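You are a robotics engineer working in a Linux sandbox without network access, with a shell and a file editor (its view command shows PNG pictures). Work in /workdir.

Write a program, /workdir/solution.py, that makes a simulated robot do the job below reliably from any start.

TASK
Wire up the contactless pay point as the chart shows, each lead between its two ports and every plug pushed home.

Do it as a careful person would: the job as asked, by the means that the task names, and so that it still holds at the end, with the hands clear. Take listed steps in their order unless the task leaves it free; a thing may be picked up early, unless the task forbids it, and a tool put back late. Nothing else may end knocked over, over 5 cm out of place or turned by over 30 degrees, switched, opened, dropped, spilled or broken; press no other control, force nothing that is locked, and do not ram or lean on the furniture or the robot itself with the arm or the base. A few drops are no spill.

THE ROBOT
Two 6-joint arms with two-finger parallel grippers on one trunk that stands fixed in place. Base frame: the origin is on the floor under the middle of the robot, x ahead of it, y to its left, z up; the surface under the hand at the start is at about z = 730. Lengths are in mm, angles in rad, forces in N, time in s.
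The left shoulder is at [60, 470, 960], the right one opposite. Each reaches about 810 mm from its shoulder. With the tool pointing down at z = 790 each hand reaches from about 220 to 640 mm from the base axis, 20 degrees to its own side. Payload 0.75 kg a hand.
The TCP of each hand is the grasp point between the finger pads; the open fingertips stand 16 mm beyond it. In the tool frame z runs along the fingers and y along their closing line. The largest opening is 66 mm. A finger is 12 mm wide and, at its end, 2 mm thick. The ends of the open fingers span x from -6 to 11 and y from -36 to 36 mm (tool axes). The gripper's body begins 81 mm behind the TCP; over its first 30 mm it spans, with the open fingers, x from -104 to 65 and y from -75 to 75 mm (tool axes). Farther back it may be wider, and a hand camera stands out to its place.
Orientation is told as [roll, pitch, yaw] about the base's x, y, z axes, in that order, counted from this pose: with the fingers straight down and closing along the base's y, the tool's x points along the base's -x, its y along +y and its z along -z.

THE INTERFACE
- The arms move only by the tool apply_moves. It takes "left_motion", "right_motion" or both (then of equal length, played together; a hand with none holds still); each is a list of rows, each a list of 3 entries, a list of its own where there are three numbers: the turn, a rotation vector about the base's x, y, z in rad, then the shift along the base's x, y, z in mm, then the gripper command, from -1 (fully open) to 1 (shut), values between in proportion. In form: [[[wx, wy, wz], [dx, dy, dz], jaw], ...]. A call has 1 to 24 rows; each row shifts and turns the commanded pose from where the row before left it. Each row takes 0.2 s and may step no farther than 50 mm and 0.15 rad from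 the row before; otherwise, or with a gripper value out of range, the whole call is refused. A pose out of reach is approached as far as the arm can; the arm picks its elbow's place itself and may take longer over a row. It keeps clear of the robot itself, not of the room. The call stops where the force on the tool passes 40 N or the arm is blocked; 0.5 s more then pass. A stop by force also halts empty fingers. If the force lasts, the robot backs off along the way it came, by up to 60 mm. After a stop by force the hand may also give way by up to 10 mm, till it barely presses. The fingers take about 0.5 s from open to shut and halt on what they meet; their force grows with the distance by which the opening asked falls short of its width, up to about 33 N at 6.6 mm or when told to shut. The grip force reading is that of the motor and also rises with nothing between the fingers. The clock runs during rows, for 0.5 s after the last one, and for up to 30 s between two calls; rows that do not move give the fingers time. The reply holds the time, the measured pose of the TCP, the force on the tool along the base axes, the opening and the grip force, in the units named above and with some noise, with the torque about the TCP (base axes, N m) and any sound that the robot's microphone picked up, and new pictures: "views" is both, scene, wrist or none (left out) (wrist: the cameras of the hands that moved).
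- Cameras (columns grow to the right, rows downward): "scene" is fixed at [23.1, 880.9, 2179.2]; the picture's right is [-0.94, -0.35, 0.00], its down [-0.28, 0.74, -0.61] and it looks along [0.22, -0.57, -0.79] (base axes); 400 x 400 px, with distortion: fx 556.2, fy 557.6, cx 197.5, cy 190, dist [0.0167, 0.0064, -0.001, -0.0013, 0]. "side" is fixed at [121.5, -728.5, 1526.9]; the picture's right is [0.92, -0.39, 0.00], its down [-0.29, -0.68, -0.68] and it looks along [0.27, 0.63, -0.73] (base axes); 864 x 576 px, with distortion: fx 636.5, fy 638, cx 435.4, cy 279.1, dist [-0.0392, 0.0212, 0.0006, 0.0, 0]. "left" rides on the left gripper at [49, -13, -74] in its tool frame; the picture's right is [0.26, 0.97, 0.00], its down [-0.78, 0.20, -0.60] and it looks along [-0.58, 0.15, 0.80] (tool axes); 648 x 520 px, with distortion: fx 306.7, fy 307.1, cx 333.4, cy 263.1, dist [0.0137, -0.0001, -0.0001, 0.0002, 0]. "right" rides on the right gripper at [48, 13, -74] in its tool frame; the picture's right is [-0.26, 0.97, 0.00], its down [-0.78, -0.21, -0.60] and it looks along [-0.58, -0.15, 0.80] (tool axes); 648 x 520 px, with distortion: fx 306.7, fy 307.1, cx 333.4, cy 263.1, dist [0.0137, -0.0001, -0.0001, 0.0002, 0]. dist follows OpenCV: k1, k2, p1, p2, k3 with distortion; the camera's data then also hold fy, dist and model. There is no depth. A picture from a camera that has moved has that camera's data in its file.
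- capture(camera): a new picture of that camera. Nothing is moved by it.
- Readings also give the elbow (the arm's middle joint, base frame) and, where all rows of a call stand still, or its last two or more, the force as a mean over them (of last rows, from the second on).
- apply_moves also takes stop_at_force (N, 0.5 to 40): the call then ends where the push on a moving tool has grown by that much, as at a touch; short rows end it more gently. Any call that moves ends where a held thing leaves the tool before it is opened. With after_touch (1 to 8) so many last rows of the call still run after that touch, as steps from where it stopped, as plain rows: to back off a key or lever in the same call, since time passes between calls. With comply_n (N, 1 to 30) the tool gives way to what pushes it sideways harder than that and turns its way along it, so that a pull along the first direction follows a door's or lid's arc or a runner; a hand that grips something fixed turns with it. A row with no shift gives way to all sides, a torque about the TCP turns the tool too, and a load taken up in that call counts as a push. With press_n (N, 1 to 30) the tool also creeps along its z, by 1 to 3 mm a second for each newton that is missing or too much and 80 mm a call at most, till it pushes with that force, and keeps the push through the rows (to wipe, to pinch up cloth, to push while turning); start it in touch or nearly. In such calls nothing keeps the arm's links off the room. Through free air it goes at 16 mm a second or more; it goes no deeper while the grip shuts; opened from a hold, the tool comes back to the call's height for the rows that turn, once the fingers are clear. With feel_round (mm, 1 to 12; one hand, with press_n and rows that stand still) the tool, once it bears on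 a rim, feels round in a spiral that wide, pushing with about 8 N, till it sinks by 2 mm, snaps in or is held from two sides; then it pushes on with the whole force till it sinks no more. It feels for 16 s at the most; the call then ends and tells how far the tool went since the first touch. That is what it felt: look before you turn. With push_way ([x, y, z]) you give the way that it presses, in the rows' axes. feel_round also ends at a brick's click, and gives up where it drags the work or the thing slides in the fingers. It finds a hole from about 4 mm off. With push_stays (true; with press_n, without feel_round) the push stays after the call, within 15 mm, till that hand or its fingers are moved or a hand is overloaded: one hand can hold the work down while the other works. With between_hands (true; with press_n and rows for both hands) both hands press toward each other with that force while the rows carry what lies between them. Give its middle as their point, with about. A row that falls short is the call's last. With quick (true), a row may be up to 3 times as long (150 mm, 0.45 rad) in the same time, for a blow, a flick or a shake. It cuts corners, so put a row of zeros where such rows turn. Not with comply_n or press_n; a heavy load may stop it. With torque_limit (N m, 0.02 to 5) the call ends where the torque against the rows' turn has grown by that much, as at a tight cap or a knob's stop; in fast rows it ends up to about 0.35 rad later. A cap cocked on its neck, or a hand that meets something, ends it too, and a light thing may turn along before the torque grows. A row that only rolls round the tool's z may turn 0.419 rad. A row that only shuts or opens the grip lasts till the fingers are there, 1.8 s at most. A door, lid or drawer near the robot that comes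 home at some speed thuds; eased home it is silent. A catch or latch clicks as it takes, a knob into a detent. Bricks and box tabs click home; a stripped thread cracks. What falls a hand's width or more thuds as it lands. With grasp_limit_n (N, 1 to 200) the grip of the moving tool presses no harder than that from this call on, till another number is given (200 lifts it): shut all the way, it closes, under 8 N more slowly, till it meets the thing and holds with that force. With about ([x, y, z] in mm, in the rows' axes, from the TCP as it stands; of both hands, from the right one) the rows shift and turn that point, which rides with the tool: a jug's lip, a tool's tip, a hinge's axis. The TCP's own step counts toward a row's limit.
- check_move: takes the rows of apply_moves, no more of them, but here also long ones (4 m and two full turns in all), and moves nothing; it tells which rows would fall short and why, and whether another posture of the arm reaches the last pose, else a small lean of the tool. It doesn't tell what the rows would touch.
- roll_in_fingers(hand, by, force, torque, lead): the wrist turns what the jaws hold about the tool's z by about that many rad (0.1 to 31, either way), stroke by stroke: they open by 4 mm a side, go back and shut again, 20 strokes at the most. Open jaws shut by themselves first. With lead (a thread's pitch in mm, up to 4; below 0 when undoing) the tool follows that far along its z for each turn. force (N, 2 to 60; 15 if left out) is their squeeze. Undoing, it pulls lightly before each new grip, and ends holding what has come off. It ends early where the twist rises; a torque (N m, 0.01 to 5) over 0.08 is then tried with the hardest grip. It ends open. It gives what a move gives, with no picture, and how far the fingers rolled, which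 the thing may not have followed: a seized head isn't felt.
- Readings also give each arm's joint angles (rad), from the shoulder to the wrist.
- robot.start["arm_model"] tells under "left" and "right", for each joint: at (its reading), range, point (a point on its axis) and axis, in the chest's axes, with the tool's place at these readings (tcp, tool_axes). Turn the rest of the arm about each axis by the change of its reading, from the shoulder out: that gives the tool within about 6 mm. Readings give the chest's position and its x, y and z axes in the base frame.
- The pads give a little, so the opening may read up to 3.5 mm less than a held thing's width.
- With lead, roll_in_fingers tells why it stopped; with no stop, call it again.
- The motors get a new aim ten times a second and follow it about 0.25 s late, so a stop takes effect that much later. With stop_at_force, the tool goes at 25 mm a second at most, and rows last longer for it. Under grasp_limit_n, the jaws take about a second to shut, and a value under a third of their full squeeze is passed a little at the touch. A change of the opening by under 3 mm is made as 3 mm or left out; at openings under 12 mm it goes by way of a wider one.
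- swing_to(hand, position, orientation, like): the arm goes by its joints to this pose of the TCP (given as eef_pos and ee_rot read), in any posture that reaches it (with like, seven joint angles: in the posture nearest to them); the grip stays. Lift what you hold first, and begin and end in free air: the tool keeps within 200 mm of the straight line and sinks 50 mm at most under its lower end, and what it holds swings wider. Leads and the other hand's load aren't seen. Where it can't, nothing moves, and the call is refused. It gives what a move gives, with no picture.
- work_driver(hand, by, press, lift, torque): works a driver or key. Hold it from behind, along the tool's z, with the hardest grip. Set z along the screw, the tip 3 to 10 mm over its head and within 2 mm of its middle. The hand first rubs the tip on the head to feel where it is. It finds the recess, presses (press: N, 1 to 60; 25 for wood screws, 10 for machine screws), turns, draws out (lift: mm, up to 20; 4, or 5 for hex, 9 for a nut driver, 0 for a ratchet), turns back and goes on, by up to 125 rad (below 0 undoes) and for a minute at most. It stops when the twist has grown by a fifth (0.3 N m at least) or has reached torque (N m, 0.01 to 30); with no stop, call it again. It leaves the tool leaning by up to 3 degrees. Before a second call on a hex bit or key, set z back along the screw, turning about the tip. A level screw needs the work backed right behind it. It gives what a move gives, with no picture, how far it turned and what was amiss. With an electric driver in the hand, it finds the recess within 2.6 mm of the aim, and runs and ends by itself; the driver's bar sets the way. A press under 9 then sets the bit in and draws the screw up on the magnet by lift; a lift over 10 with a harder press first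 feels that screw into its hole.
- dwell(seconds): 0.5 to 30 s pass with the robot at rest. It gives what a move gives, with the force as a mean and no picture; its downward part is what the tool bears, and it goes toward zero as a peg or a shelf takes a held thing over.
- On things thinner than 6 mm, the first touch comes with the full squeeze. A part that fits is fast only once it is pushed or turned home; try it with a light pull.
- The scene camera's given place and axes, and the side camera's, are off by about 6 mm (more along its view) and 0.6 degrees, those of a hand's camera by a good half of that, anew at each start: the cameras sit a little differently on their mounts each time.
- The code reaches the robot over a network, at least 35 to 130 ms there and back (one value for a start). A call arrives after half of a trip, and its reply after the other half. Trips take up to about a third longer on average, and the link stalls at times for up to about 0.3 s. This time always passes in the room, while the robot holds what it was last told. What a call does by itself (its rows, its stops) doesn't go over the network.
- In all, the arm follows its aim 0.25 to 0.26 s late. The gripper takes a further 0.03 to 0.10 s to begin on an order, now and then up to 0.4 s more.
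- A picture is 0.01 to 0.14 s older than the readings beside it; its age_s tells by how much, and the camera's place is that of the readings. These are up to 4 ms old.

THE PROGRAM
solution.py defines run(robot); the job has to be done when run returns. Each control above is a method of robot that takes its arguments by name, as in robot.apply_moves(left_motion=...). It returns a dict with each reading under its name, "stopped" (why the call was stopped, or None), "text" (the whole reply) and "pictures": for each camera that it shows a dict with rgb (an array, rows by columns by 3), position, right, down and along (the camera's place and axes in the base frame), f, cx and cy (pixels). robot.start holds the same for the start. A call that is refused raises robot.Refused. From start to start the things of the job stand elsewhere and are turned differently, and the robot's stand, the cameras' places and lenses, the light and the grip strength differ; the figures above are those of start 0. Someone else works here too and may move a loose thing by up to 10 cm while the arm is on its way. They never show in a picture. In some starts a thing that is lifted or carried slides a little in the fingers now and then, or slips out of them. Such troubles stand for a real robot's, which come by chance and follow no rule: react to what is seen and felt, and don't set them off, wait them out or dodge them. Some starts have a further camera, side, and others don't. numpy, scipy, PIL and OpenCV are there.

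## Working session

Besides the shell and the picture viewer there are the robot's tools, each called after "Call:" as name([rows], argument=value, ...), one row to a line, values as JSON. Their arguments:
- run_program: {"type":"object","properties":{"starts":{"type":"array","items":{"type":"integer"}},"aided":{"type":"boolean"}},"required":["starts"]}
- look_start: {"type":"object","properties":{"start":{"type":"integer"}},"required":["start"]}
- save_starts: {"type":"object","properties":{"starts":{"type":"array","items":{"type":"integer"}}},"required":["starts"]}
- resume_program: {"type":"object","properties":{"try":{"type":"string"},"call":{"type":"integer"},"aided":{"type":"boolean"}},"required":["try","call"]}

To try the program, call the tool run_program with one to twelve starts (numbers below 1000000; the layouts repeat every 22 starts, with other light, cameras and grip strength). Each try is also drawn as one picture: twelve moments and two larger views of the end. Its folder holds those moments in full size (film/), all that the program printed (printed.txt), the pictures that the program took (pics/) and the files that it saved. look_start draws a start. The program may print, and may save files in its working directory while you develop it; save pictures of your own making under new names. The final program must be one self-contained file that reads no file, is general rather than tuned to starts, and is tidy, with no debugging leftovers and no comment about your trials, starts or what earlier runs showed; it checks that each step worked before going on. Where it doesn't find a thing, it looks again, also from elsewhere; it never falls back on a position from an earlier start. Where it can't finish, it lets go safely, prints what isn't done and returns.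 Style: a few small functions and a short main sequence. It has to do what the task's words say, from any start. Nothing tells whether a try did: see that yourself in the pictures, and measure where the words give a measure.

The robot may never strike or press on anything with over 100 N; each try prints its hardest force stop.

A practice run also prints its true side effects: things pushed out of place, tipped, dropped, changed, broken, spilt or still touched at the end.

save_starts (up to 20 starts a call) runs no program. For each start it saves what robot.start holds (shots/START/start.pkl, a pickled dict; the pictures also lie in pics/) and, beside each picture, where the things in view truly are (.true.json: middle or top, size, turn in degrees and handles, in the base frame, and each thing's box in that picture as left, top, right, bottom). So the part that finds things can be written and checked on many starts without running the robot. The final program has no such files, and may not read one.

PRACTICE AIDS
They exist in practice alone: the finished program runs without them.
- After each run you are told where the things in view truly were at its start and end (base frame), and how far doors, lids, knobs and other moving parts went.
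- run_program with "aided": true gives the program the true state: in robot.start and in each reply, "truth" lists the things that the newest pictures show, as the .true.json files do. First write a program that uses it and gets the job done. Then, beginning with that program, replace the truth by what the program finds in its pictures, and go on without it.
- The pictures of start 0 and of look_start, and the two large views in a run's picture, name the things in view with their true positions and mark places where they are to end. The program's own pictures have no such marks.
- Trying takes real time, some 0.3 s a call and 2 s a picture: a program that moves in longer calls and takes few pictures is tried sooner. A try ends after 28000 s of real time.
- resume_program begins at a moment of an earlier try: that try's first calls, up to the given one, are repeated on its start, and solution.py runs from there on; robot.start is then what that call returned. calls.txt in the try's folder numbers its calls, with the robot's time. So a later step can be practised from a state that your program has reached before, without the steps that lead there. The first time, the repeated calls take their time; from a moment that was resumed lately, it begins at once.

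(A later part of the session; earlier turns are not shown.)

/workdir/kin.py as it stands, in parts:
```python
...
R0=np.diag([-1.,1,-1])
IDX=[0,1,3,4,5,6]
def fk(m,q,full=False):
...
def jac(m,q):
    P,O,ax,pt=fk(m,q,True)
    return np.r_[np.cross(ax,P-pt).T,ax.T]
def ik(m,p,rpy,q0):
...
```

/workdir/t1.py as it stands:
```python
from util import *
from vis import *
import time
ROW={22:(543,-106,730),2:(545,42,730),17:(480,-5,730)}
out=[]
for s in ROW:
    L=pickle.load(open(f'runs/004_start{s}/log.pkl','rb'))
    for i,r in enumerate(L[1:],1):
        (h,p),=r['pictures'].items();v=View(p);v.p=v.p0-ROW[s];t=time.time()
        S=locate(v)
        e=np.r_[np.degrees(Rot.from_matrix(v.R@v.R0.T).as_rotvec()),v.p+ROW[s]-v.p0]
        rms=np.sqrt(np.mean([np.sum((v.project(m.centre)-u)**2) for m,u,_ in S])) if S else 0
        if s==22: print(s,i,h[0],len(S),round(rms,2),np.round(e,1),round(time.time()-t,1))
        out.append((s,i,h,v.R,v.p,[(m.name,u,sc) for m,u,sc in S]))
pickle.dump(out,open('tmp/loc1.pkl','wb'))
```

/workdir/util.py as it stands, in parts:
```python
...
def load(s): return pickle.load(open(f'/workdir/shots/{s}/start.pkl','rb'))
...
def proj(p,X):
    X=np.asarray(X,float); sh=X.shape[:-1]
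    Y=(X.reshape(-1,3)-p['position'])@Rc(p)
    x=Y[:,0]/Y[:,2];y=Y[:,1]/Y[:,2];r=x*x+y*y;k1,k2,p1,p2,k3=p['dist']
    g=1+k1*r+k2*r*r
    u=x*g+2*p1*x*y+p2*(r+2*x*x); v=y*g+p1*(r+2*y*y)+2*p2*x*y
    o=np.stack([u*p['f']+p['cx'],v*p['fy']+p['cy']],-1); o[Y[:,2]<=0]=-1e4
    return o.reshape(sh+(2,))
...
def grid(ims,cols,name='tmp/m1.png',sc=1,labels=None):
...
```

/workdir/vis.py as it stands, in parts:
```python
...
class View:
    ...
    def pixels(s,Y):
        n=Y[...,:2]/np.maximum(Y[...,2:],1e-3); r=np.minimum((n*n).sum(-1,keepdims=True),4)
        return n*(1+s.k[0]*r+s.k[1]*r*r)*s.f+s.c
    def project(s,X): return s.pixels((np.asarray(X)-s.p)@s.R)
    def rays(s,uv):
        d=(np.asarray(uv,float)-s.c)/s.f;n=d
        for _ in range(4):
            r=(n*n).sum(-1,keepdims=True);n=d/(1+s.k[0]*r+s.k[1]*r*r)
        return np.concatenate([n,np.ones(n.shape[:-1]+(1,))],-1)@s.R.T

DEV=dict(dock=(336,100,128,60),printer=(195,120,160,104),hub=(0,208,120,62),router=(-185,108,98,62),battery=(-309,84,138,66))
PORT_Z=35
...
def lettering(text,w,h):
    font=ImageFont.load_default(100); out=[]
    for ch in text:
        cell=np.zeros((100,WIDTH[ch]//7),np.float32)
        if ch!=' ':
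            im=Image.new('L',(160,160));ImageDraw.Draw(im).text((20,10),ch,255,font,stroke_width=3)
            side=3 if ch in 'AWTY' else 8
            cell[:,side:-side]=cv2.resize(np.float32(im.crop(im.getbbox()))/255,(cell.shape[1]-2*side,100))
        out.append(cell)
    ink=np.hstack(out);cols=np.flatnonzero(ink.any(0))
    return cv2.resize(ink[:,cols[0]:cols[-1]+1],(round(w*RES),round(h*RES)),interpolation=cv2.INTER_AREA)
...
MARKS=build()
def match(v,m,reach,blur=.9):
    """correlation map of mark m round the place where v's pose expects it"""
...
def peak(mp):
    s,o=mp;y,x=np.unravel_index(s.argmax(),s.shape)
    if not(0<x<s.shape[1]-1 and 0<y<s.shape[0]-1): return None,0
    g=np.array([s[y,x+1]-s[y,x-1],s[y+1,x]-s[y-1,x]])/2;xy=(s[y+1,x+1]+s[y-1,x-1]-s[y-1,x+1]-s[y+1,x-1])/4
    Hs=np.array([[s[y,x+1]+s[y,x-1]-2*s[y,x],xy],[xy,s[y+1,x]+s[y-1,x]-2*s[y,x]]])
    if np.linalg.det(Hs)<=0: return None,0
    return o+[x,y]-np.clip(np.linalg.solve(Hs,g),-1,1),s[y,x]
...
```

View /workdir/tmp/m1.png

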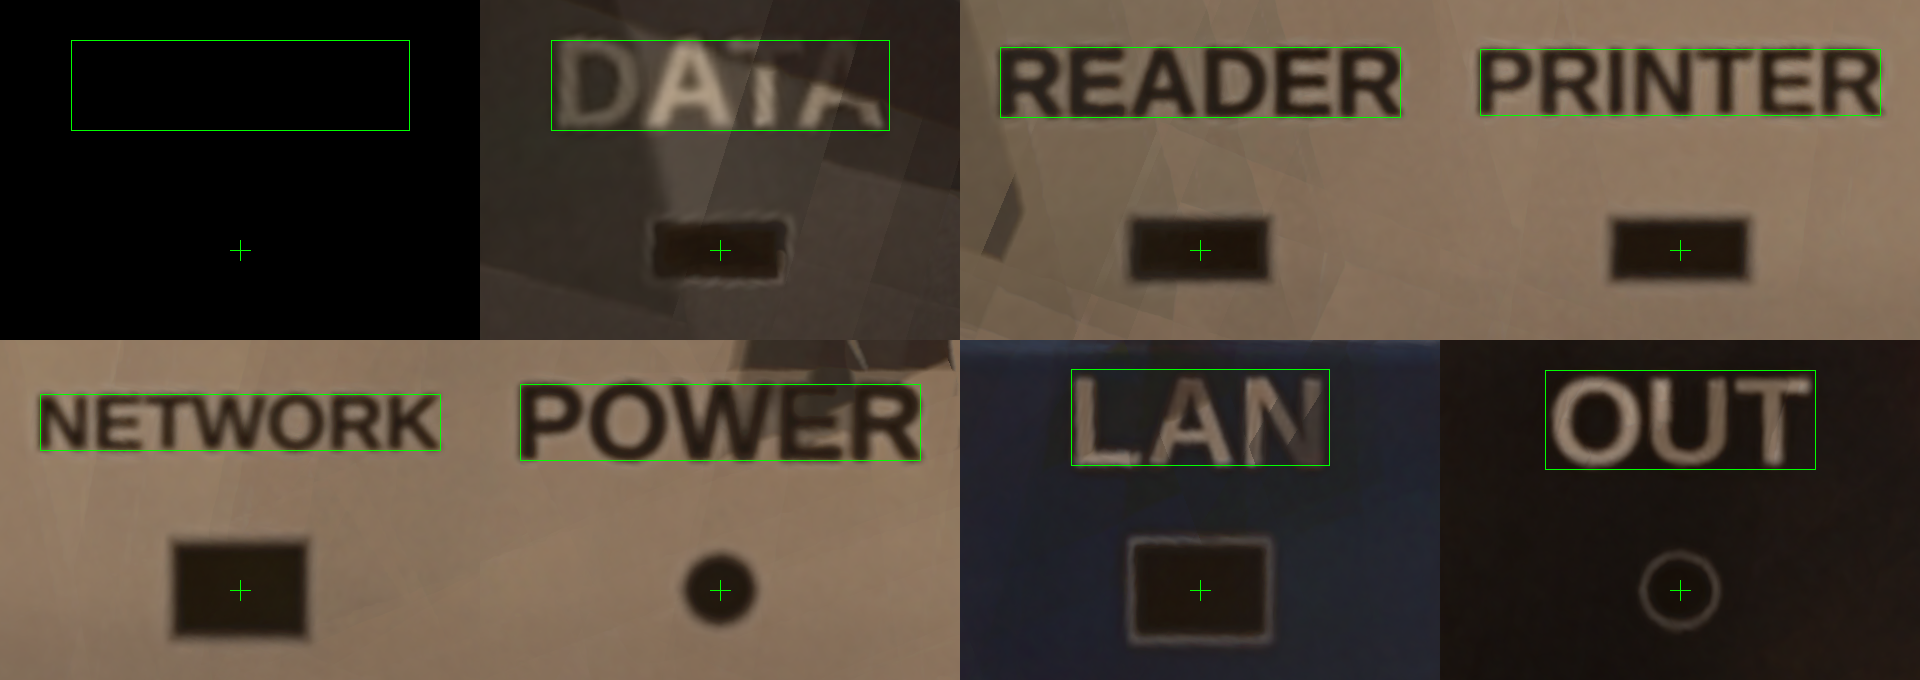

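```bash
cd /workdir; python3 - <<'E'
import re
s=open('vis.py').read()
s=s.replace("DEV=dict(dock=(336,100,128,60),printer=(195,120,160,104),hub=(0,208,120,62),router=(-185,108,98,62),battery=(-309,84,138,66))","DEV=dict(dock=(334.3,100,128,59.4),printer=(194.8,120,160,104.2),hub=(0,208,120,65.4),router=(-185.2,108,98,61.4),battery=(-310.4,84,138,65.4))")
s=re.sub(r"FRONT=.*\n","FRONT=[('DATA','dock',0,51.8,32.6,8.6),('DATA','printer',0,51.8,32.6,8.6),('READER','hub',75,51.8,39.8,6.6),('PRINTER','hub',25,51.8,39.8,6.4),('NETWORK','hub',-25,51.8,39.8,5.5),('POWER','hub',-75,51.8,39.8,7.4),('LAN','router',0,51.8,24.8,8.6),('OUT','battery',0,51.8,25.8,8.8)]\n",s)
s=s.replace(",0,10,",",0,10.6,").replace("5,10,","5,10.6,").replace(",0,26,",",0,27,")
s=s.replace("side=3 if ch in 'AWTY' else 8","side=1 if ch in 'AWTY' else 8")
s=s.replace("""        out.append(cell)
""","""        if out and last+ch in('AT','TA'): out[-1][:,-10:]+=cell[:,:10];cell=cell[:,10:]
        out.append(cell);last=ch
""")
open('vis.py','w').write(s)
E
python3 t1.py >/dev/null; python3 t2.py 2>&1 | grep -v -i warn | cut -c1-1500; echo
cat > t3.py <<'E'
from kin import *
from vis import *
ROW={22:(543,-106,730),2:(545,42,730),17:(480,-5,730)}
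LG={s:pickle.load(open(f'runs/004_start{s}/log.pkl','rb')) for s in ROW}
MK={m.name:m.centre for m in MARKS}
D=pickle.load(open('tmp/loc1.pkl','rb'))
def grav(ax,pt,P):
    com=[((pt[1]+pt[2])/2,.8,1),((pt[2]+pt[4])/2,.8,2),((pt[4]+P)/2,.8,5)]
    return np.array([sum(np.cross(c-pt[j],[0,0,-9.81*m])@ax[j] for c,m,k in com if j<=k)/1000 for j in range(6)])
for s in ROW:
  V=[]
  for s_,i,h,R,p,S in D:
    if s_!=s or len(S)<3: continue
    r=LG[s][i];v=View(r['pictures'][h]);q=np.array(r[h+'_joint angles'])[IDX];m=LG[s][0]['arm_model'][h]
    P,O,v.ax,v.pt=fk(m,q,True);v.h=h;v.X=np.array([MK[a[0]] for a in S]);v.uv=np.array([a[1] for a in S]);v.i=i
    J=jac(m,q);J[:3]/=1000;v.tau=J.T@np.r_[r[h+'_mean force'],r[h+'_ft_torque']]
    v.dir=np.tanh((q-np.array(LG[s][i-1][h+'_joint angles'])[IDX])/.01);v.g=grav(v.ax,v.pt,P);v.q=q;V.append(v)
  for mode in('off','off+g','off+g+sg','off+g+dir','off+g+q','off+g+sg+dir+q'):
    terms=mode.split('+');n=6+6*len(terms)
    def pose(v,x):
        a=x[3+n*(v.h=='right'):][:n];B=dict(off=np.ones(6),g=v.g/[1,5,2,.5,.5,1],sg=np.tanh(v.g/.05),dir=v.dir,q=v.q)
        d=sum(a[6+6*k:12+6*k]*B[t] for k,t in enumerate(terms));R=v.R0@Rot.from_rotvec(a[:3]).as_matrix();p=v.p0+v.R0@a[3:6]
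        for j in range(5,-1,-1):
            Q=Rot.from_rotvec(v.ax[j]*d[j]).as_matrix();R=Q@R;p=v.pt[j]+Q@(p-v.pt[j])
        return R,p-ROW[s]-x[:3]
    sig=np.r_[10,10,1,np.tile(np.r_[[.006]*3,[3]*3,[.03]*6,[.015]*(n-12)],2)]
    def f(x):
        r=[]
        for v in V:
            R,p=pose(v,x);r.append((v.pixels((v.X-p)@R)-v.uv).ravel()/.4)
        return np.concatenate(r+[x/sig])
    o=least_squares(f,np.zeros(len(sig)),loss='soft_l1',x_scale=sig,max_nfev=25);r=o.fun[:-len(sig)]*.4
    print(s,mode,'rms',round(r.std(),2),'med',round(np.median(abs(r)),2),'row',np.round(o.x[:3]+ROW[s],1))
    if mode in('off+g+sg+dir+q','off+g+dir'):
        for a in o.x[3:].reshape(2,-1): print('   mount',np.round(np.degrees(a[:3]),1),np.round(a[3:6],1),*[f'{t} {np.round(np.degrees(a[6+6*k:12+6*k]),1)}' for k,t in enumerate(terms)])
E
python3 t3.py
```

```text
dev y [-0.16 -0.13  0.    0.09  0.11] top z [-0.23 -0.05 -0.16 -0.12 -0.01] 0.13990586548970232
f:dock:DATA:0/2 14 [-0.32 -0.27] | f:dock:DATA:1/2 17 [-0.27 -0.28] | f:printer:DATA:0/2 19 [-0.23 -0.1 ] | f:printer:DATA:1/2 18 [-0.18 -0.09] | f:hub:READER:0/2 24 [ 0.06 -0.05] | f:hub:READER:1/2 26 [-0.12 -0.  ] | f:hub:PRINTER:0/2 33 [ 0.07 -0.01] | f:hub:PRINTER:1/2 30 [-0.04  0.03] | f:hub:NETWORK:0/2 28 [ 0.16 -0.04] | f:hub:NETWORK:1/2 29 [ 0.08 -0.04] | f:hub:POWER:0/2 27 [ 0.1 -0. ] | f:hub:POWER:1/2 26 [-0.01  0.02] | f:router:LAN:0/1 23 [ 0.19 -0.07] | f:battery:OUT:0/1 29 [-0.19  0.06] | t:dock:DATA:0/1 14 [-0.09  0.15] | t:printer:DATA:0/1 9 [-0.16 -0.29] | t:hub:READER:0/2 17 [-0.09  0.25] | t:hub:READER:1/2 15 [0.32 0.49] | t:hub:PRINTER:0/2 17 [-0.1   0.37] | t:hub:PRINTER:1/2 14 [0.32 0.48] | t:hub:NETWORK:0/2 16 [-0.08  0.45] | t:hub:NETWORK:1/2 16 [0.3  0.32] | t:hub:POWER:0/2 15 [-0.06  0.31] | t:hub:POWER:1/2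 16 [0.38 0.35] | t:router:LAN:0/1 21 [0.19 0.39] | t:battery:OUT:0/1 25 [0.02 0.32] | t:printer:RECEIPT PRINTER:0/2 9 [ 0.56 -0.48] | t:printer:RECEIPT PRINTER:1/2 7 [ 0.27 -0.41] | t:hub:TILL HUB:0/2 12 [0.49 0.08] | t:hub:TILL HUB:1/2 13 [0.82 0.2 ] | t:router:ROUTER:0/2 22 [-0.16  0.23] | t:router:ROUTER:1/2 23 [-0.17  0.29] | t:battery:BATTERY PACK:0/2 24 [-0.22  0.01] | t:battery:BATTERY PACK:1/2 24 [0.12 0.17] | 

22 off rms 1.65 med 0.21 row [ 535.6 -102.8  728.1]
22 off+g rms 1.66 med 0.19 row [ 535.8 -101.1  729.9]
22 off+g+sg rms 1.66 med 0.19 row [ 535.8 -102.   729.6]
22 off+g+dir rms 1.64 med 0.18 row [ 535.6 -102.   729.9]
   mount [ 0.8 -0.8 -0.4] [ 3.   5.2 -4.4] off [ 1.1  1.1  1.3 -2.7 -1.9  0.2] g [ 0.  -0.3 -0.6  0.8 -0.2 -0. ] dir [ 0.  -0.  -0.1 -0.   0.   0.1]
   mount [-0.4  0.2  0.1] [ 5.2 -2.1  7. ] off [ 0.4  0.2 -0.4 -1.7  1.4 -0.8] g [ 0.   0.   0.1 -0.1  0.   0. ] dir [ 0. -0.  0.  0.  0. -0.]
22 off+g+q rms 1.57 med 0.17 row [ 535.2 -101.4  730.1]
22 off+g+sg+dir+q rms 1.57 med 0.16 row [ 535.7 -101.2  730. ]
   mount [ 0.2 -0.3 -0.3] [ 3.1  0.3 -0.1] off [ 0.8  0.4  2.3 -2.  -2.   0.3] g [ 0.  -0.6 -0.4 -0.5 -0.5 -0. ] sg [-0.   0.1  0.4  0.1  0.1 -0. ] dir [ 0.  -0.  -0.   0.   0.   0.1] q [ 0.5  0.1 -0.7 -0.8 -0.  -0.5]
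   mount [-0.2  0.3  0.1] [ 5.4 -2.2  7. ] off [ 0.4 -0.  -0.7 -1.8  1.6 -0.9] g [ 0.   0.3  0.2 -0.4 -0.2 -0. ] sg [ 0.  -0.  -0.2 -0.   0.  -0. ] dir [ 0.  0.  0.  0.  0. -0.] q [ 0.  -0.1  0.1 -0.3  0.   0.1]
2 off rms 0.29 med 0.17 row [533.4  46.1 727.2]
2 off+g rms 0.28 med 0.16 row [533.8  46.  727. ]
2 off+g+sg rms 0.28 med 0.17 row [534.   45.8 726.8]
2 off+g+dir rms 0.28 med 0.16 row [533.9  46.3 727.4]
   mount [ 0.2 -0.2 -0.2] [ 0.2 -2.8  0.6] off [ 0.2  0.2  0.2 -0.6  1.2  1.3] g [-0.  -0.   0.1  0.   0.  -0. ] dir [ 0. -0.  0. -0. -0. -0.]
   mount [-0.3  0.1  0.2] [-2.9  0.6 -0.7] off [-0.1 -0.2  0.3  0.6  0.7  1.4] g [ 0.   0.  -0.  -0.   0.4  0. ] dir [-0. -0. -0. -0. -0. -0.]
2 off+g+q rms 0.27 med 0.15 row [533.7  46.3 727.6]
2 off+g+sg+dir+q rms 0.26 med 0.14 row [533.7  46.7 728.1]
   mount [ 0.4 -0.  -0.1] [ 1.4 -3.2  0.2] off [ 0.3  0.  -0.1 -0.3  1.4  1.2] g [ 0.   0.1  0.2 -0.1 -0.3  0. ] sg [-0.   0.  -0.  -0.4  0.   0. ] dir [ 0. -0.  0. -0. -0. -0.] q [-0.1 -0.1 -0.   0.1 -0.4  0.1]
   mount [-0.4  0.1  0.1] [-1.3  0.6 -1.4] off [-0.4 -0.1  0.6  1.1  0.8  1.3] g [-0.  -0.   0.   0.1 -0.4 -0. ] sg [-0.  -0.   0.1 -0.3  0.1 -0. ] dir [-0. -0.  0. -0. -0. -0.] q [ 0.3 -0.1 -0.2  0.7 -0.2  0.3]
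17 off rms 0.28 med 0.19 row [490.7  -5.7 729.4]
17 off+g rms 0.26 med 0.17 row [491.3  -7.2 729.4]
17 off+g+sg rms 0.26 med 0.17 row [491.5  -7.  729.3]
17 off+g+dir rms 0.24 med 0.16 row [491.1  -6.  729.8]
   mount [-0.6  0.   0. ] [-2.1  4.4 -3. ] off [-0.1  0.1 -0.   0.7 -0.4  0.8] g [-0.  -0.   0.1 -0.  -0.1  0. ] dir [-0. -0. -0. -0. -0.  0.]
   mount [-0.1 -0.1 -0.1] [-0.6 -3.4  0.9] off [ 0.3 -0.2  0.5 -1.4 -1.5  0.2] g [-0.   0.1 -0.   0.2  0.2  0. ] dir [ 0.  0.  0. -0.  0. -0.]
17 off+g+q rms 0.23 med 0.15 row [491.   -7.2 729. ]
17 off+g+sg+dir+q rms 0.21 med 0.12 row [491.   -6.6 729.6]
   mount [-0.5  0.1  0.1] [-1.8  4.6 -2.5] off [ 0.1  0.5 -0.3  0.8 -0.2  1.1] g [ 0.  -0.5  0.3 -0.3 -0.1 -0. ] sg [-0.   0.1 -0.1 -0.1  0.  -0. ] dir [-0. -0. -0. -0. -0.  0.] q [-0.2  0.5 -0.  -0.3 -0.2 -0.2]
   mount [-0.1 -0.1 -0.1] [-0.1 -3.4  0.4] off [ 0.1 -0.3  0.7 -1.1 -1.5  0. ] g [-0.   0.3 -0.1  0.3 -0.3  0. ] sg [ 0.  -0.1  0.2 -0.4  0.   0. ] dir [ 0.  0.  0. -0.  0. -0.] q [ 0.1 -0.2 -0.1  0.3 -0.1  0.2]
```

```bash
cd /workdir; cat > t4.py <<'E'
from kin import *
import re
np.set_printoptions(linewidth=200,suppress=True)
for s in (22,2,17):
    LG=pickle.load(open(f'runs/004_start{s}/log.pkl','rb'))
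    cm=[]
    for l in open(f'runs/004_start{s}/printed.txt'):
        a=re.match(r'(\w+) cmd \[(.*?)\] \[(.*?)\]',l)
        if a: cm.append((a[1],np.array(a[2].split(),float),np.array(a[3].split(),float)))
    for h in('left','right'):
        m=LG[0]['arm_model'][h];E=[];Dq=[];T=[]
        for i,(hh,p,o) in enumerate(cm,1):
            if hh!=h: continue
            r=LG[i];q=np.array(r[h+'_joint angles'])[IDX];qc,_=ik(m,p,o,q);q0=np.array(LG[i-1][h+'_joint angles'])[IDX]
            J=jac(m,q);J[:3]/=1000
            E.append(qc-q);Dq.append(q-q0);T.append(J.T@np.r_[r[h+'_mean force'],r[h+'_ft_torque']])
            if s==22 and h=='right' and i<34: print(np.round(1000*(qc-q)).astype(int),np.round(1000*(q-q0)).astype(int),np.round(T[-1],2))
        E,Dq,T=map(np.array,(E,Dq,T))
        print(s,h,'fwd',np.round([1000*np.median(E[Dq[:,j]>.02,j]) for j in range(6)],1),'back',np.round([1000*np.median(E[Dq[:,j]<-.02,j]) for j in range(6)],1),'kp',np.round([np.polyfit(E[:,j],T[:,j],1)[0] for j in range(6)]))
E
python3 t4.py 2>&1 | grep -v -i -e warn -e 'ret ='
```

```text
22 left fwd [  3.7  27.3  -9.9 -15.3   2.   19.1] back [  5.2   5.5 -28.5 -10.5   5.8  23.7] kp [ 26. -24. -78.   6.  55.  -1.]
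[  1   3  -1   7 -11   2] [ 515 -282  627 -281 -548  670] [ 0.27  0.11 -2.21 -0.04 -1.22  0.05]
[ -6  11 -16   6  -3  -5] [ 331  346 -281 -321  -12  536] [-0.62  0.4   2.21  0.34  1.04  0.  ]
[ -5   8 -24  19   5 -18] [ -28  396 -466    0   43  -54] [-0.77  0.44  2.31  0.24  1.36 -0.02]
[ -7   1 -15   7  -5  -9] [ -31  150  -38 -220 -106  171] [-1.09  0.05  2.17  0.32  1.71  0.04]
[  1   8 -26  12   7 -13] [ -73   59 -123   44   -4 -117] [-1.2  -0.06  2.18  0.21  1.7   0.01]
[  2   8 -25  15  -4 -13] [-32  77 -83   3  -5 -31] [-1.23  0.23  2.37  0.21  1.99 -0.01]
[ -3 -19 -11  10   7  -5] [ 101 -173  197   -9   40   84] [ 1.36  0.54 -2.32 -0.19 -2.13  0.03]
[ -8 -20  -3  20  -7 -18] [ -14 -212  260  135  -26  -75] [ 1.03  0.64 -2.2  -0.24 -1.56 -0.01]
[ -4  16 -21   2 -13   3] [ -38  118   -9 -269 -108  220] [-0.78 -0.17  1.91  0.41  1.38  0.08]
[  4   6  -9   4 -10   3] [ -77   70 -134   54   -5 -128] [-0.79 -0.25  1.92  0.2   1.44 -0.05]
[  1   8 -13   4  -9   1] [-29  73 -68  -2 -23 -21] [-0.92 -0.06  2.01  0.27  1.42  0.  ]
[ -4 -19  -5  18  -1 -11] [ 106 -171  181   -8   59   84] [ 1.07  0.91 -1.94 -0.28 -1.75 -0.05]
[ -4 -13  -2  15  -1 -15] [ -71 -197  163  392   25 -354] [ 0.6   0.82 -2.   -0.16 -1.61 -0.03]
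[ -2   9 -12  10 -11 -11] [ -41  134  -27 -221 -131  178] [-0.59 -0.09  1.8   0.29  1.24  0.09]
[  0  11 -21  18   0 -18] [ -69   63 -120   59    7 -131] [-0.83  0.39  2.38  0.24  1.4   0.01]
[ -3  12 -25  20  -1 -15] [-28  77 -68   0 -18 -30] [-0.46  0.03  2.11  0.17  1.4  -0.02]
[ -7 -12 -11  18  -2 -13] [ 101 -183  178   -7   58   86] [ 0.71  0.7  -1.98 -0.16 -1.59 -0.02]
[ -6  -6 -11  18   0 -20] [ -39 -199  218  145   -9 -133] [ 0.57  0.35 -2.18 -0.18 -1.2  -0.  ]
[ -4  12 -23  18   0 -17] [ -38  155  -33 -281 -131  265] [-0.48  0.01  1.88  0.26  1.14  0.04]
[  1   7 -15  18  -3 -20] [ -77   67 -129   84   -1 -179] [-0.53 -0.15  1.75  0.09  0.97 -0.06]
22 right fwd [-2.2 11.1 -5.  13.6  3.8 -5. ] back [ -1.3  -5.8 -18.1   6.5  -6.6 -13.9] kp [ -24.  -22. -206.    0.  -51.   -0.]
2 left fwd [-3.1 14.9 -9.6  7.3 13.3 -1.2] back [  1.4  -7.5 -26.4   1.6   8.2  -3.3] kp [ -75.  -24. -111.    3.   32.   -0.]
2 right fwd [-0.8 16.8 -5.8 -4.   8.8  6.2] back [ -0.1  -4.6 -25.3  -7.6   1.    3.4] kp [  -2.  -25. -115.    5.   54.    0.]
17 left fwd [-1.5 16.9 -6.  15.8  7.5 -1.1] back [  1.5  -3.3 -28.3   3.7   7.  -16.6] kp [ -6. -18. -91.   2.  29.  -0.]
17 right fwd [ -0.2  22.8 -13.5  11.9   5.6  -0.4] back [  1.6  -0.1 -29.   13.    3.5 -11.9] kp [ -12.  -22. -130.   -0.    4.    1.]
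```

```bash
cd /workdir; cat > solution.py <<'E'
import sys; sys.path.insert(0,'/workdir')
from kin import *
def run(robot):
    out=[]
    for h,sg in(('left',1),('right',-1)):
        m=robot.start['arm_model'][h];r=robot.start
        P=np.array(r[h+'_eef_pos']);O=Rot.from_euler('xyz',r[h+'_ee_rot']).as_matrix()@R0
        def go(q,still=0):
            nonlocal P,O
            p,o=fk(m,q);d=p-P;w=Rot.from_matrix(o@O.T).as_rotvec();n=int(max(1,np.ceil(np.linalg.norm(d)/40),np.ceil(np.linalg.norm(w)/.12)))
            r=robot.apply_moves(**{h+'_motion':[[list(w/n),list(d/n),-1]]*n+[[[0,0,0],[0,0,0],-1]]*still});P,O=p,o
            qm,_=ik(m,np.array(r[h+'_eef_pos']),r[h+'_ee_rot'],q);out.append((h,q,qm,r[h+'_ft_force'],r['clock']));return r
        q,_=ik(m,np.array([470,sg*130,810]),[0,-.5,0],np.array(m['at'])[IDX])
        go(q,2)
        for d in [4]*9+[-4]*12+[4]*8+[0,0]+[-1]*3+[1]*6:
            q=q+d/1000;go(q)
        robot.dwell(seconds=10);go(q)
        q,_=ik(m,np.array([400,sg*300,900]),[0,-.3,0],q);go(q)
    pickle.dump(out,open('log.pkl','wb'))
E
```

```text
(no output)
```

Call:
run_program(starts=[1])

```text
start 1: the program ran to its end; ended at 94 s after 88 calls; force stops 0; side effects: none; picture: runs/005_start1/film.png
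truly, at the start (base frame, mm): green lead middle [311.0, 129.0, 732.0]; green plug middle [424.0, 191.0, 734.0], turned -88.0 degrees; green plug middle [429.0, 75.0, 735.0], turned -88.0 degrees; grey lead middle [257.0, -81.0, 732.0]; grey plug middle [357.0, 4.0, 735.0], turned -76.0 degrees; grey plug middle [385.0, -109.0, 735.0], turned -76.0 degrees; yellow lead middle [350.0, -120.0, 734.0]; yellow plug middle [482.0, -116.0, 736.0], turned -115.0 degrees; yellow plug middle [434.0, -222.0, 736.0], turned -115.0 degrees; red lead middle [325.0, -402.0, 733.0]; red plug middle [389.0, -288.0, 736.0], turned -55.0 degrees; red plug middle [455.0, -384.0, 736.0], turned -55.0 degrees
truly, at the end (base frame, mm): green lead middle [311.0, 129.0, 732.0]; green plug middle [424.0, 191.0, 734.0], turned -88.0 degrees; green plug middle [429.0, 75.0, 735.0], turned -88.0 degrees; grey lead middle [257.0, -81.0, 732.0]; grey plug middle [357.0, 4.0, 735.0], turned -76.0 degrees; grey plug middle [385.0, -109.0, 735.0], turned -76.0 degrees; yellow lead middle [350.0, -120.0, 734.0]; yellow plug middle [482.0, -116.0, 736.0], turned -115.0 degrees; yellow plug middle [434.0, -222.0, 736.0], turned -115.0 degrees; red lead middle [325.0, -402.0, 733.0]; red plug middle [389.0, -288.0, 736.0], turned -55.0 degrees; red plug middle [455.0, -384.0, 736.0], turned -55.0 degrees; column middle [405.0, -535.0, 743.0], turned -90.0 degrees; bell foot middle [490.0, -575.0, 738.0], turned -90.0 degrees; sea disc middle [400.0, -615.0, 736.0], turned -90.0 degrees; round tier middle [490.0, -680.0, 739.0], turned -90.0 degrees
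```

```bash
cd /workdir; python3 - <<'E'
import pickle,numpy as np,glob
np.set_printoptions(linewidth=200,suppress=True,precision=1)
o=pickle.load(open(sorted(glob.glob('runs/*start1/log.pkl'))[-1],'rb'))
a=[x for x in o if x[0]=='left'];b=[x for x in o if x[0]=='right']
for x,y in zip(a[:-1],b): print(round(1000*(x[1]-a[0][1])[0]),1000*(x[2]-a[0][1]),1000*(y[2]-b[0][1]),x[3],x[4])
E
```

```text
0 [ -1.3 -10.5   7.3   6.6  -8.7 -11. ] [ -3.5 -22.7  41.7  -4.  -15.6   0.5] [-0.2, -1.3, 3.1] 2.4
4 [-1.1 -7.7 13.3  4.3 -7.7 -4.2] [ -3.4 -16.   37.2   3.4 -11.6  -0.9] [-1.8, 1.5, 1.8] 3.2
8 [ 3.9 -4.  18.1  4.7 -7.7  2.9] [  2.8 -12.8  36.3   5.3  -6.8   5.6] [-0.4, -0.5, 1.7] 3.9
12 [ 5.8 -3.6 30.4  4.5 -9.3 10.8] [ 8.4 -8.4 37.9  7.5 -4.  11.7] [-0.1, 0.4, 2.8] 4.7
16 [10.3  1.3 33.5  4.4 -3.3 17.6] [14.1 -1.6 40.  10.1  1.4 15.8] [-0.5, 1.6, 2.6] 5.5
20 [16.4  4.8 38.4  5.3  0.4 23.3] [20.2  5.5 40.  10.  11.  28.2] [0.9, -0.8, 2.2] 6.3
24 [19.7  9.5 40.2 13.9 10.2 23.3] [22.7  4.8 47.2 10.8  8.6 33.7] [-1.2, 1.7, 1.5] 7.0
28 [23.3 12.9 47.  14.5 11.2 33.9] [25.7 12.7 49.4  9.2 10.7 43. ] [-0.9, 1.3, 1.9] 7.8
32 [26.5 13.6 54.4 13.  10.7 42.5] [31.1 19.  50.2 17.6 16.5 40.5] [1.3, 0.0, 2.8] 8.6
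36 [30.9 18.  53.6 25.3 20.2 39.4] [38.2 21.1 54.1 22.1 27.  44.2] [0.3, 0.4, 1.4] 9.4
32 [30.9 17.9 56.5 31.5 16.7 25.4] [37.7 21.9 55.1 26.1 20.6 40.3] [0.0, 0.0, 2.3] 10.1
28 [29.4 19.2 54.3 32.  17.6 25. ] [32.4 21.7 54.6 27.2 19.  34.4] [-3.0, 2.2, 1.2] 10.9
24 [25.4 18.8 52.1 20.  12.6 28.5] [26.8 21.6 55.5 16.4  9.5 33. ] [0.0, 0.3, -1.4] 11.8
20 [22.3 17.7 47.2 15.2 10.5 21.4] [23.8 22.4 49.1 13.6  9.4 26.3] [-2.3, 3.7, -0.9] 12.5
16 [16.5 18.8 42.7 14.   2.3 15.2] [18.9 22.1 43.4 12.7  6.9 22.5] [0.0, 0.5, -1.8] 13.3
12 [17.  18.4 39.4  3.1  1.2 19.7] [14.6 22.1 36.  11.6  7.6 12.6] [-0.2, 0.4, -2.5] 14.1
8 [ 8.6 18.  33.8  7.  -0.2 10.8] [ 8.9 21.7 33.9  5.2 -5.4 12.8] [-0.7, 0.2, -2.8] 14.9
4 [ 4.1 18.5 29.8  2.1 -6.9  7.8] [ 8.9 20.5 30.2 -5.8 -6.9 14.8] [0.7, 0.4, -5.1] 15.6
0 [-1.5 14.5 25.9  3.5 -9.3 -7.2] [ 2.7 17.8 20.8  1.1 -6.8  1.5] [0.4, -1.7, -4.3] 16.4
-4 [ -4.3  11.8  19.6  -1.9 -11.9 -10.1] [ -0.9  11.1  20.8  -8.3 -13.9  -1.7] [0.4, -2.8, -5.3] 17.2
-8 [ -4.5   5.2  19.5 -16.2 -22.8  -6.1] [ -5.    8.7  18.1  -8.9 -14.3  -3.8] [2.7, -4.1, -5.1] 18.0
-12 [ -7.2   5.5   7.8 -15.5 -20.7 -11.1] [ -8.4   4.7  13.6 -14.4 -18.2  -9.7] [0.6, 0.3, -5.5] 18.8
-8 [ -7.3   5.7   6.1 -11.2 -19.  -15.3] [ -9.6   3.5  13.8 -12.7 -25.3  -7.2] [2.9, -4.2, -3.9] 19.5
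-4 [ -7.1   5.5   6.6  -9.9 -18.5  -6.4] [ -7.8   3.6  14.5  -9.3 -20.3   0.7] [4.4, -5.1, -2.8] 20.3
0 [ -7.6   4.2  13.5  -1.8 -16.9  -6.2] [ -3.6   3.6  18.4 -14.3 -19.6   9.8] [4.5, -3.8, -3.7] 21.1
4 [ -2.2   4.   21.7  -0.2 -14.8   4.5] [ -1.2   3.5  17.5  -1.9 -10.8   4.3] [5.0, -5.6, -1.3] 21.9
8 [ 5.5  3.4 25.7 -0.5 -4.9  9.1] [ -0.4   2.4  25.    2.1 -12.9   3.9] [2.1, -2.5, -0.1] 22.7
12 [ 4.8  3.7 31.   6.5 -7.5 11. ] [  4.1   2.7  32.    6.2 -10.4   7.9] [2.7, -2.4, -0.7] 23.5
16 [13.4  5.3 32.2  4.6 -2.7 22.9] [15.1  5.8 32.6  5.7  0.3 24.8] [1.3, -0.7, 1.3] 24.2
20 [16.3  4.7 36.2  6.6  3.  23.2] [18.3  5.9 41.5  6.8  2.  29.7] [0.9, -0.8, 2.1] 25.0
20 [15.9  4.9 36.1  9.8  3.4 20.3] [19.2  7.2 41.2  7.9  4.5 29.1] [0.6, -0.6, 2.3] 25.8
20 [15.6  4.6 37.5  9.4  1.5 19. ] [19.2  7.3 42.   7.3  3.8 29.8] [1.1, -0.4, 2.2] 26.6
19 [16.2  5.3 37.5  7.9  3.2 21. ] [19.3  7.1 43.2  8.   3.6 32.4] [-0.4, 1.8, 1.8] 27.4
18 [15.9  5.  38.  10.4  4.2 18.8] [18.7  8.  41.7 13.7  7.1 23.5] [-2.6, 3.5, 1.9] 28.1
17 [16.   5.2 37.4 14.   8.  13.2] [18.9  8.2 41.3 13.8  7.3 23.5] [-3.6, 4.7, 1.6] 28.9
18 [16.1  5.4 37.1 13.9  8.7 14.1] [18.5  8.5 40.7 14.1  7.4 22.9] [-0.4, -0.1, 1.1] 29.7
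19 [16.9  5.6 37.  12.4  8.4 19.7] [19.6  8.7 41.   6.7  8.1 33.5] [0.5, -0.5, 1.7] 30.4
20 [16.5  5.5 38.3 21.6  7.5 13.2] [19.2  8.2 43.1  3.3  4.2 36.5] [-1.6, 3.0, 1.9] 31.2
21 [16.4  5.9 38.4 20.5  5.6 17.8] [19.2  8.6 42.6 13.3  4.8 30.1] [0.8, -1.9, 2.5] 32.0
22 [18.5  9.5 37.  19.5  9.9 23. ] [19.7  9.1 42.9 11.8  6.2 32.1] [-1.5, 2.7, 2.1] 32.8
23 [22.1  8.9 38.9 15.7  7.8 29.7] [21.3  8.9 43.7 10.1  5.1 36.9] [1.1, -1.3, 1.2] 33.6
23 [22.6 11.8 41.3 14.1  9.6 29.6] [22.   9.8 49.6  9.3  4.9 36.8] [0.2, 0.3, 0.5] 44.9
```

```bash
cd /workdir; python3 - <<'E'
from util import *
ims=[];lab=[]
for h in('left','right'):
  for s in (0,1,2,3,4,5):
    d=load(s);p=d['pictures'][h];O=Rot.from_euler('xyz',d[h+'_ee_rot']).as_matrix()@np.diag([-1,1,-1]);P=np.array(d[h+'_eef_pos'])
    im=cv2.resize(p['rgb'][:,:,::-1],None,fx=2,fy=2,interpolation=cv2.INTER_CUBIC);im=(255*(im/255)**.6).astype(np.uint8)
    for x in(-6,6):
        for y in(-33,33):
            u=proj(p,P+O@[x,y,16]);cv2.circle(im,tuple(np.int32(u*2+.5)),2,(0,255,0),-1)
    ims.append(im[260:560,340:980][::-1,::-1]);lab.append(f'{h}{s}')
grid(ims,3,labels=lab)
E
```

```text
(no output)
```

View /workdir/tmp/m1.png

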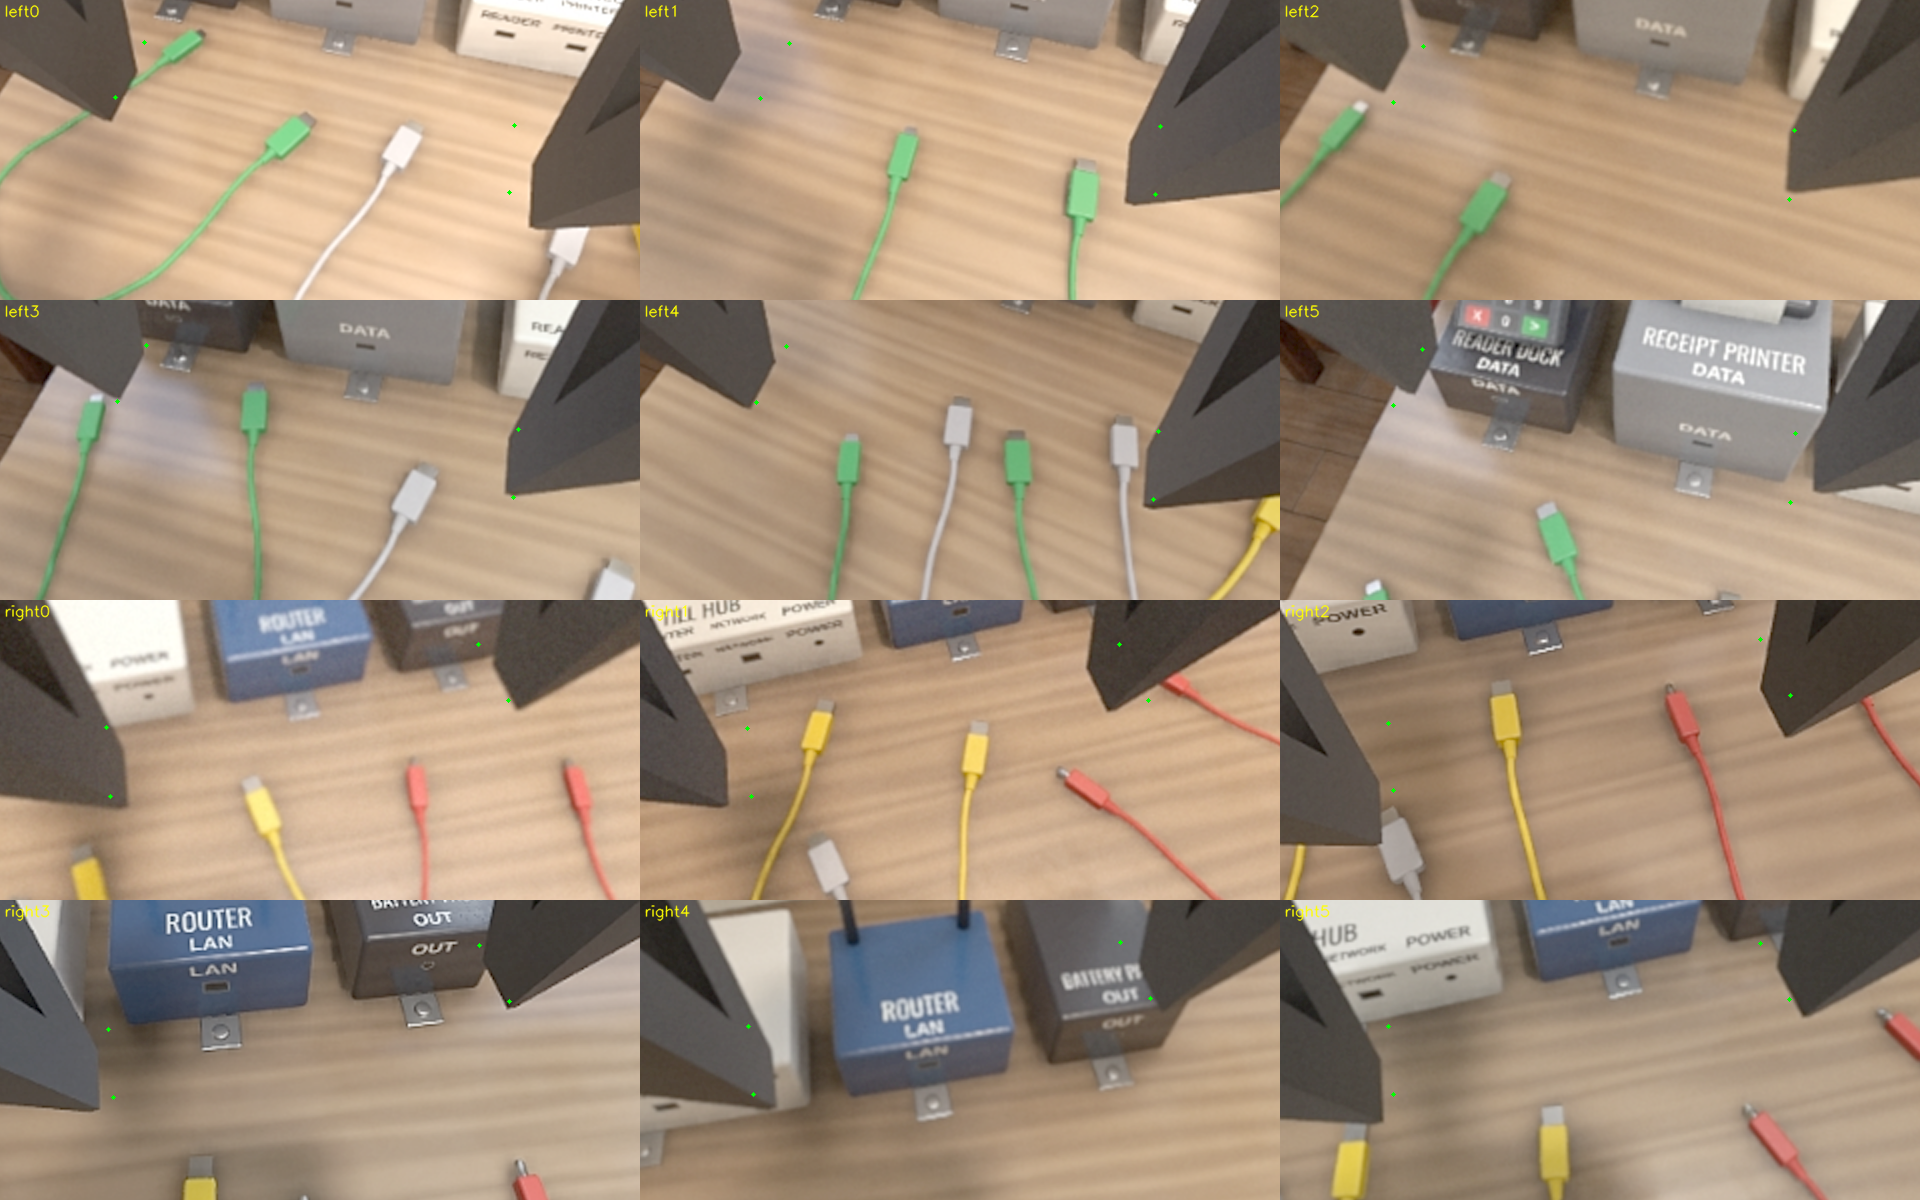

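```bash
cd /workdir; cat > t5.py <<'E'
from util import *
from vis import *
R0=np.diag([-1.,1,-1])
def toolcam(d,h):
    p=d['pictures'][h];O=Rot.from_euler('xyz',d[h+'_ee_rot']).as_matrix()@R0;v=View(p);v.R=O.T@v.R0;v.p=O.T@(v.p0-d[h+'_eef_pos']);return v
V={h:[toolcam(load(s),h) for s in range(40)] for h in('left','right')}
for h in V: print(h,np.mean([v.p for v in V[h]],0),np.std([v.p for v in V[h]],0),np.round(np.mean([v.R for v in V[h]],0).T,4))
v=V['left'][3]
def px(u): return np.array([(979-u[0]+.5)/2-.5,(559-u[1]+.5)/2-.5])
for nm,a,b in(('A',[(122,100),(0,25)],[(506,194),(640,183)]),('D',[(146,45),(128,0)],[(510,135),(575,5)])):
    n1=np.cross(*v.rays([px(u) for u in a]));n2=np.cross(*v.rays([px(u) for u in b]))*[1,-1,1];d=np.cross(n1,n2);print(nm,d/np.linalg.norm(d)*20)
E
python3 t5.py
```

```text
left [ 48.3668195  -12.99897133 -74.35515673] [0.54383619 0.49291922 0.13400202] [[ 0.2558  0.9667  0.    ]
 [-0.7758  0.2053 -0.5966]
 [-0.5768  0.1526  0.8025]]
right [ 48.57276893  12.85352227 -74.07393559] [0.28737288 0.19300418 0.33625323] [[-2.561e-01  9.666e-01  2.000e-04]
 [-7.758e-01 -2.055e-01 -5.966e-01]
 [-5.767e-01 -1.529e-01  8.025e-01]]
A [ -1.68234253  16.67034963 -10.92104239]
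D [  1.68077227  -1.05272443 -19.90142648]
```

```bash
cd /workdir; cat >> vis.py <<'E'

WEDGE=np.array([[4.3,49.7,5.1],[6,33,16],[-6,33,16],[-4.3,32,-4],[-4.3,50,-10]])
def mount_shift(v,gray):
    """v: camera in the tool frame, gray: brightest of several pictures with open fingers"""
    found=[];tips=[];q=[]
    for side in(1,-1):
        poly=v.project(WEDGE*[1,side,1]);c=np.round(poly[1]).astype(int)
        t=cv2.fillPoly(np.ones((61*4,61*4),np.float32),[np.int32(np.round(((poly-c+30.5)*4-.5)*16))],0,shift=4)
        t=cv2.GaussianBlur(cv2.resize(t,(61,61),interpolation=cv2.INTER_AREA),(0,0),1)
        win=gray[c[1]-70:c[1]+71,c[0]-70:c[0]+71];dark=np.percentile(win,10)
        win=np.clip(win,dark+10,dark+10+.5*(np.percentile(win,80)-dark))
        uv,s=peak((cv2.matchTemplate(win.astype(np.float32),t,cv2.TM_CCOEFF_NORMED),poly[1]-40))
        if uv is None: return None,0
        found.append(uv);tips.append(WEDGE[1]*[1,side,1]);q.append(s)
    o=least_squares(lambda e:(v.project(np.array(tips)-e)-found).ravel(),np.zeros(3))
    return o.x,(min(q),abs(o.fun).max())
E
cat >> t5.py <<'E'
np.set_printoptions(linewidth=200,suppress=True,precision=2)
for h in V:
    E=[]
    for s,v in enumerate(V[h]):
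        e,q=mount_shift(v,v.gray)
        if e is not None and q[0]>.9 and q[1]<2: E.append(np.r_[e,q])
        else: print(h,s,e,q)
    print(h,len(E),np.mean(E,0),np.std(E,0))
for s in(22,2,17):
    LG=pickle.load(open(f'runs/004_start{s}/log.pkl','rb'))
    for h in V:
        rs=[r for r in LG if h in r['pictures'] and r[h+'_opening']>65]
        print(s,h,[np.round(toolcam(r,h).p,1) for r in rs[:4]],[mount_shift(toolcam(rs[1],h),np.max([View(r['pictures'][h]).gray for r in rr],0)) for rr in(rs[:3],rs[3:7])])
E
python3 t5.py | tail -n +9 | sed 's/np.float[0-9]*//g; s/array//g'
```

```text
left 5 [-5.56  0.43  5.78] ((0.652734), (18.329515237097695))
left 7 [-2.09  0.92 -3.37] ((0.7697311), (0.5887444658097536))
left 16 [-7.56 -3.38  4.6 ] ((0.6306703), (26.570416795740698))
left 17 [-5.01 -0.8  -6.22] ((0.74134195), (0.12660793044483398))
left 25 [-0.07  0.96  2.27] ((0.84889853), (0.4490154960484176))
left 27 [ 1.93 -1.17 -4.33] ((0.7209227), (0.5057469465480438))
left 28 [-6.98 -1.78  0.18] ((0.6939137), (2.6361031067928025))
left 29 [-6.35  4.76  4.49] ((0.55913234), (1.3430096085235732))
left 36 [  2.97   5.5  -15.43] ((0.7441511), (7.578768208494807))
left 37 [-10.34  -4.12   3.54] ((0.634087), (20.639956143998035))
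left 38 [ 1.86  1.93 -3.38] ((0.7524719), (0.8798360717745481))
left 29 [-2.8   0.82  1.59  0.96  0.31] [2.81 2.13 3.61 0.02 0.28]
right 2 [-6.97 -2.83 -2.88] ((0.8790049), (1.0048839546673207))
right 3 [  6.82   7.9  -16.32] ((0.808115), (3.219748579988874))
right 4 None 0
right 7 [-0.53  2.   -3.87] ((0.893765), (0.2974301265020074))
right 8 [-3.17  0.63 -0.65] ((0.76518565), (0.18346254345669877))
right 9 [ 1.56  0.75 -0.6 ] ((0.8092767), (0.08827119112208948))
right 10 [-1.41  3.4  -7.99] ((0.76069033), (6.768164417078452))
right 12 [-6.19 -1.88  0.06] ((0.8457496), (0.4953402939796092))
right 13 [-1.55  1.53 -0.99] ((0.868143), (0.9753878116400472))
right 16 [-5.98 -2.1   2.47] ((0.82211035), (0.034853025965446705))
right 17 [-2.36 -0.52  3.59] ((0.8241076), (0.32376258309426476))
right 18 [-5.82 -2.55  0.05] ((0.84561646), (0.4371892325907538))
right 20 [-4.   -2.17 -1.92] ((0.594184), (1.2447614084572933))
right 21 [  2.59   7.13 -16.67] ((0.88329345), (0.5284071442699485))
right 22 None 0
right 24 [-1.91 -1.75  3.38] ((0.8965893), (0.24582696540545612))
right 25 [ 0.93  3.29 -2.44] ((0.8551132), (0.48269796336433046))
right 26 [-2.64 -0.95 -2.4 ] ((0.79789263), (0.30134887847739833))
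right 27 [  5.61  -7.8  -14.18] ((0.8369463), (6.974082243101634))
right 30 [ 0.    4.43 -8.87] ((0.80979717), (0.10811509269643693))
right 31 [-5.99  1.45  2.49] ((0.8657121), (0.21964460785991946))
right 33 [-3.19 -3.8  -5.37] ((0.7842125), (0.6121691282291977))
right 34 [-3.21  2.3  -1.26] ((0.8812078), (1.1199146734129783))
right 38 [-2.1  -5.22 -0.12] ((0.899906), (1.0921691502774706))
right 16 [-4.36  0.09  0.26  0.94  0.52] [2.88 2.2  3.54 0.03 0.34]
22 left [([ 48. , -12. , -74.4]), ([ 47.8, -12. , -74.5]), ([ 47.7, -12.3, -73.9]), ([ 48.1, -12. , -74. ])] [(([-5.81, -0.4 ,  2.65]), ((0.98742795), (0.23394938291272638))), (([-5.76, -0.35,  2.07]), ((0.8294026), (0.5659149403326751)))]
22 right [([ 48.8,  13. , -74.3]), ([ 48.7,  12.8, -74.2]), ([ 49.1,  12.6, -74.4]), ([ 48.5,  13.2, -74.1])] [(([-7.53, -0.06,  6.26]), ((0.9874509), (0.14634417183100368))), (([-7.69,  0.01,  5.99]), ((0.89487994), (0.8884601919527597)))]
2 left [([ 48.1, -13. , -74.5]), ([ 47.9, -13. , -73.9]), ([ 48.1, -13.2, -74.2]), ([ 47.8, -12.9, -73.9])] [(([ 0.12, -1.02,  1.92]), ((0.98681664), (0.3660235236142171))), (([ 0.03, -1.05,  1.99]), ((0.98862123), (0.16632079018256718)))]
2 right [([ 49.3,  13.1, -73.7]), ([ 49.5,  13.3, -73.8]), ([ 49.3,  13. , -73.3]), ([ 49.2,  13.2, -73.6])] [(([-7.16, -3.06, -2.91]), ((0.9836031), (0.9932119927430278))), (([-7.13, -3.08, -3.16]), ((0.8393517), (0.7960760630991217)))]
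17 left [([ 49. , -12.4, -74.3]), ([ 48.8, -12.2, -74.2]), ([ 49. , -12.3, -73.9]), ([ 49. , -12.6, -74.2])] [(([-4.88, -1.02, -5.92]), ((0.87653923), (0.26271169271024064))), (([-4.96, -1.07, -5.84]), ((0.9850227), (0.29848621491674976)))]
17 right [([ 48.8,  12.6, -74.3]), ([ 48.5,  12.6, -74.1]), ([ 48.4,  12.8, -74.4]), ([ 48.5,  12.7, -74.5])] [(([-2.11, -0.7 ,  3.32]), ((0.95816183), (0.012968235463716837))), (([-2.18, -0.7 ,  3.33]), ((0.9870829), (0.4474855624987413)))]
```

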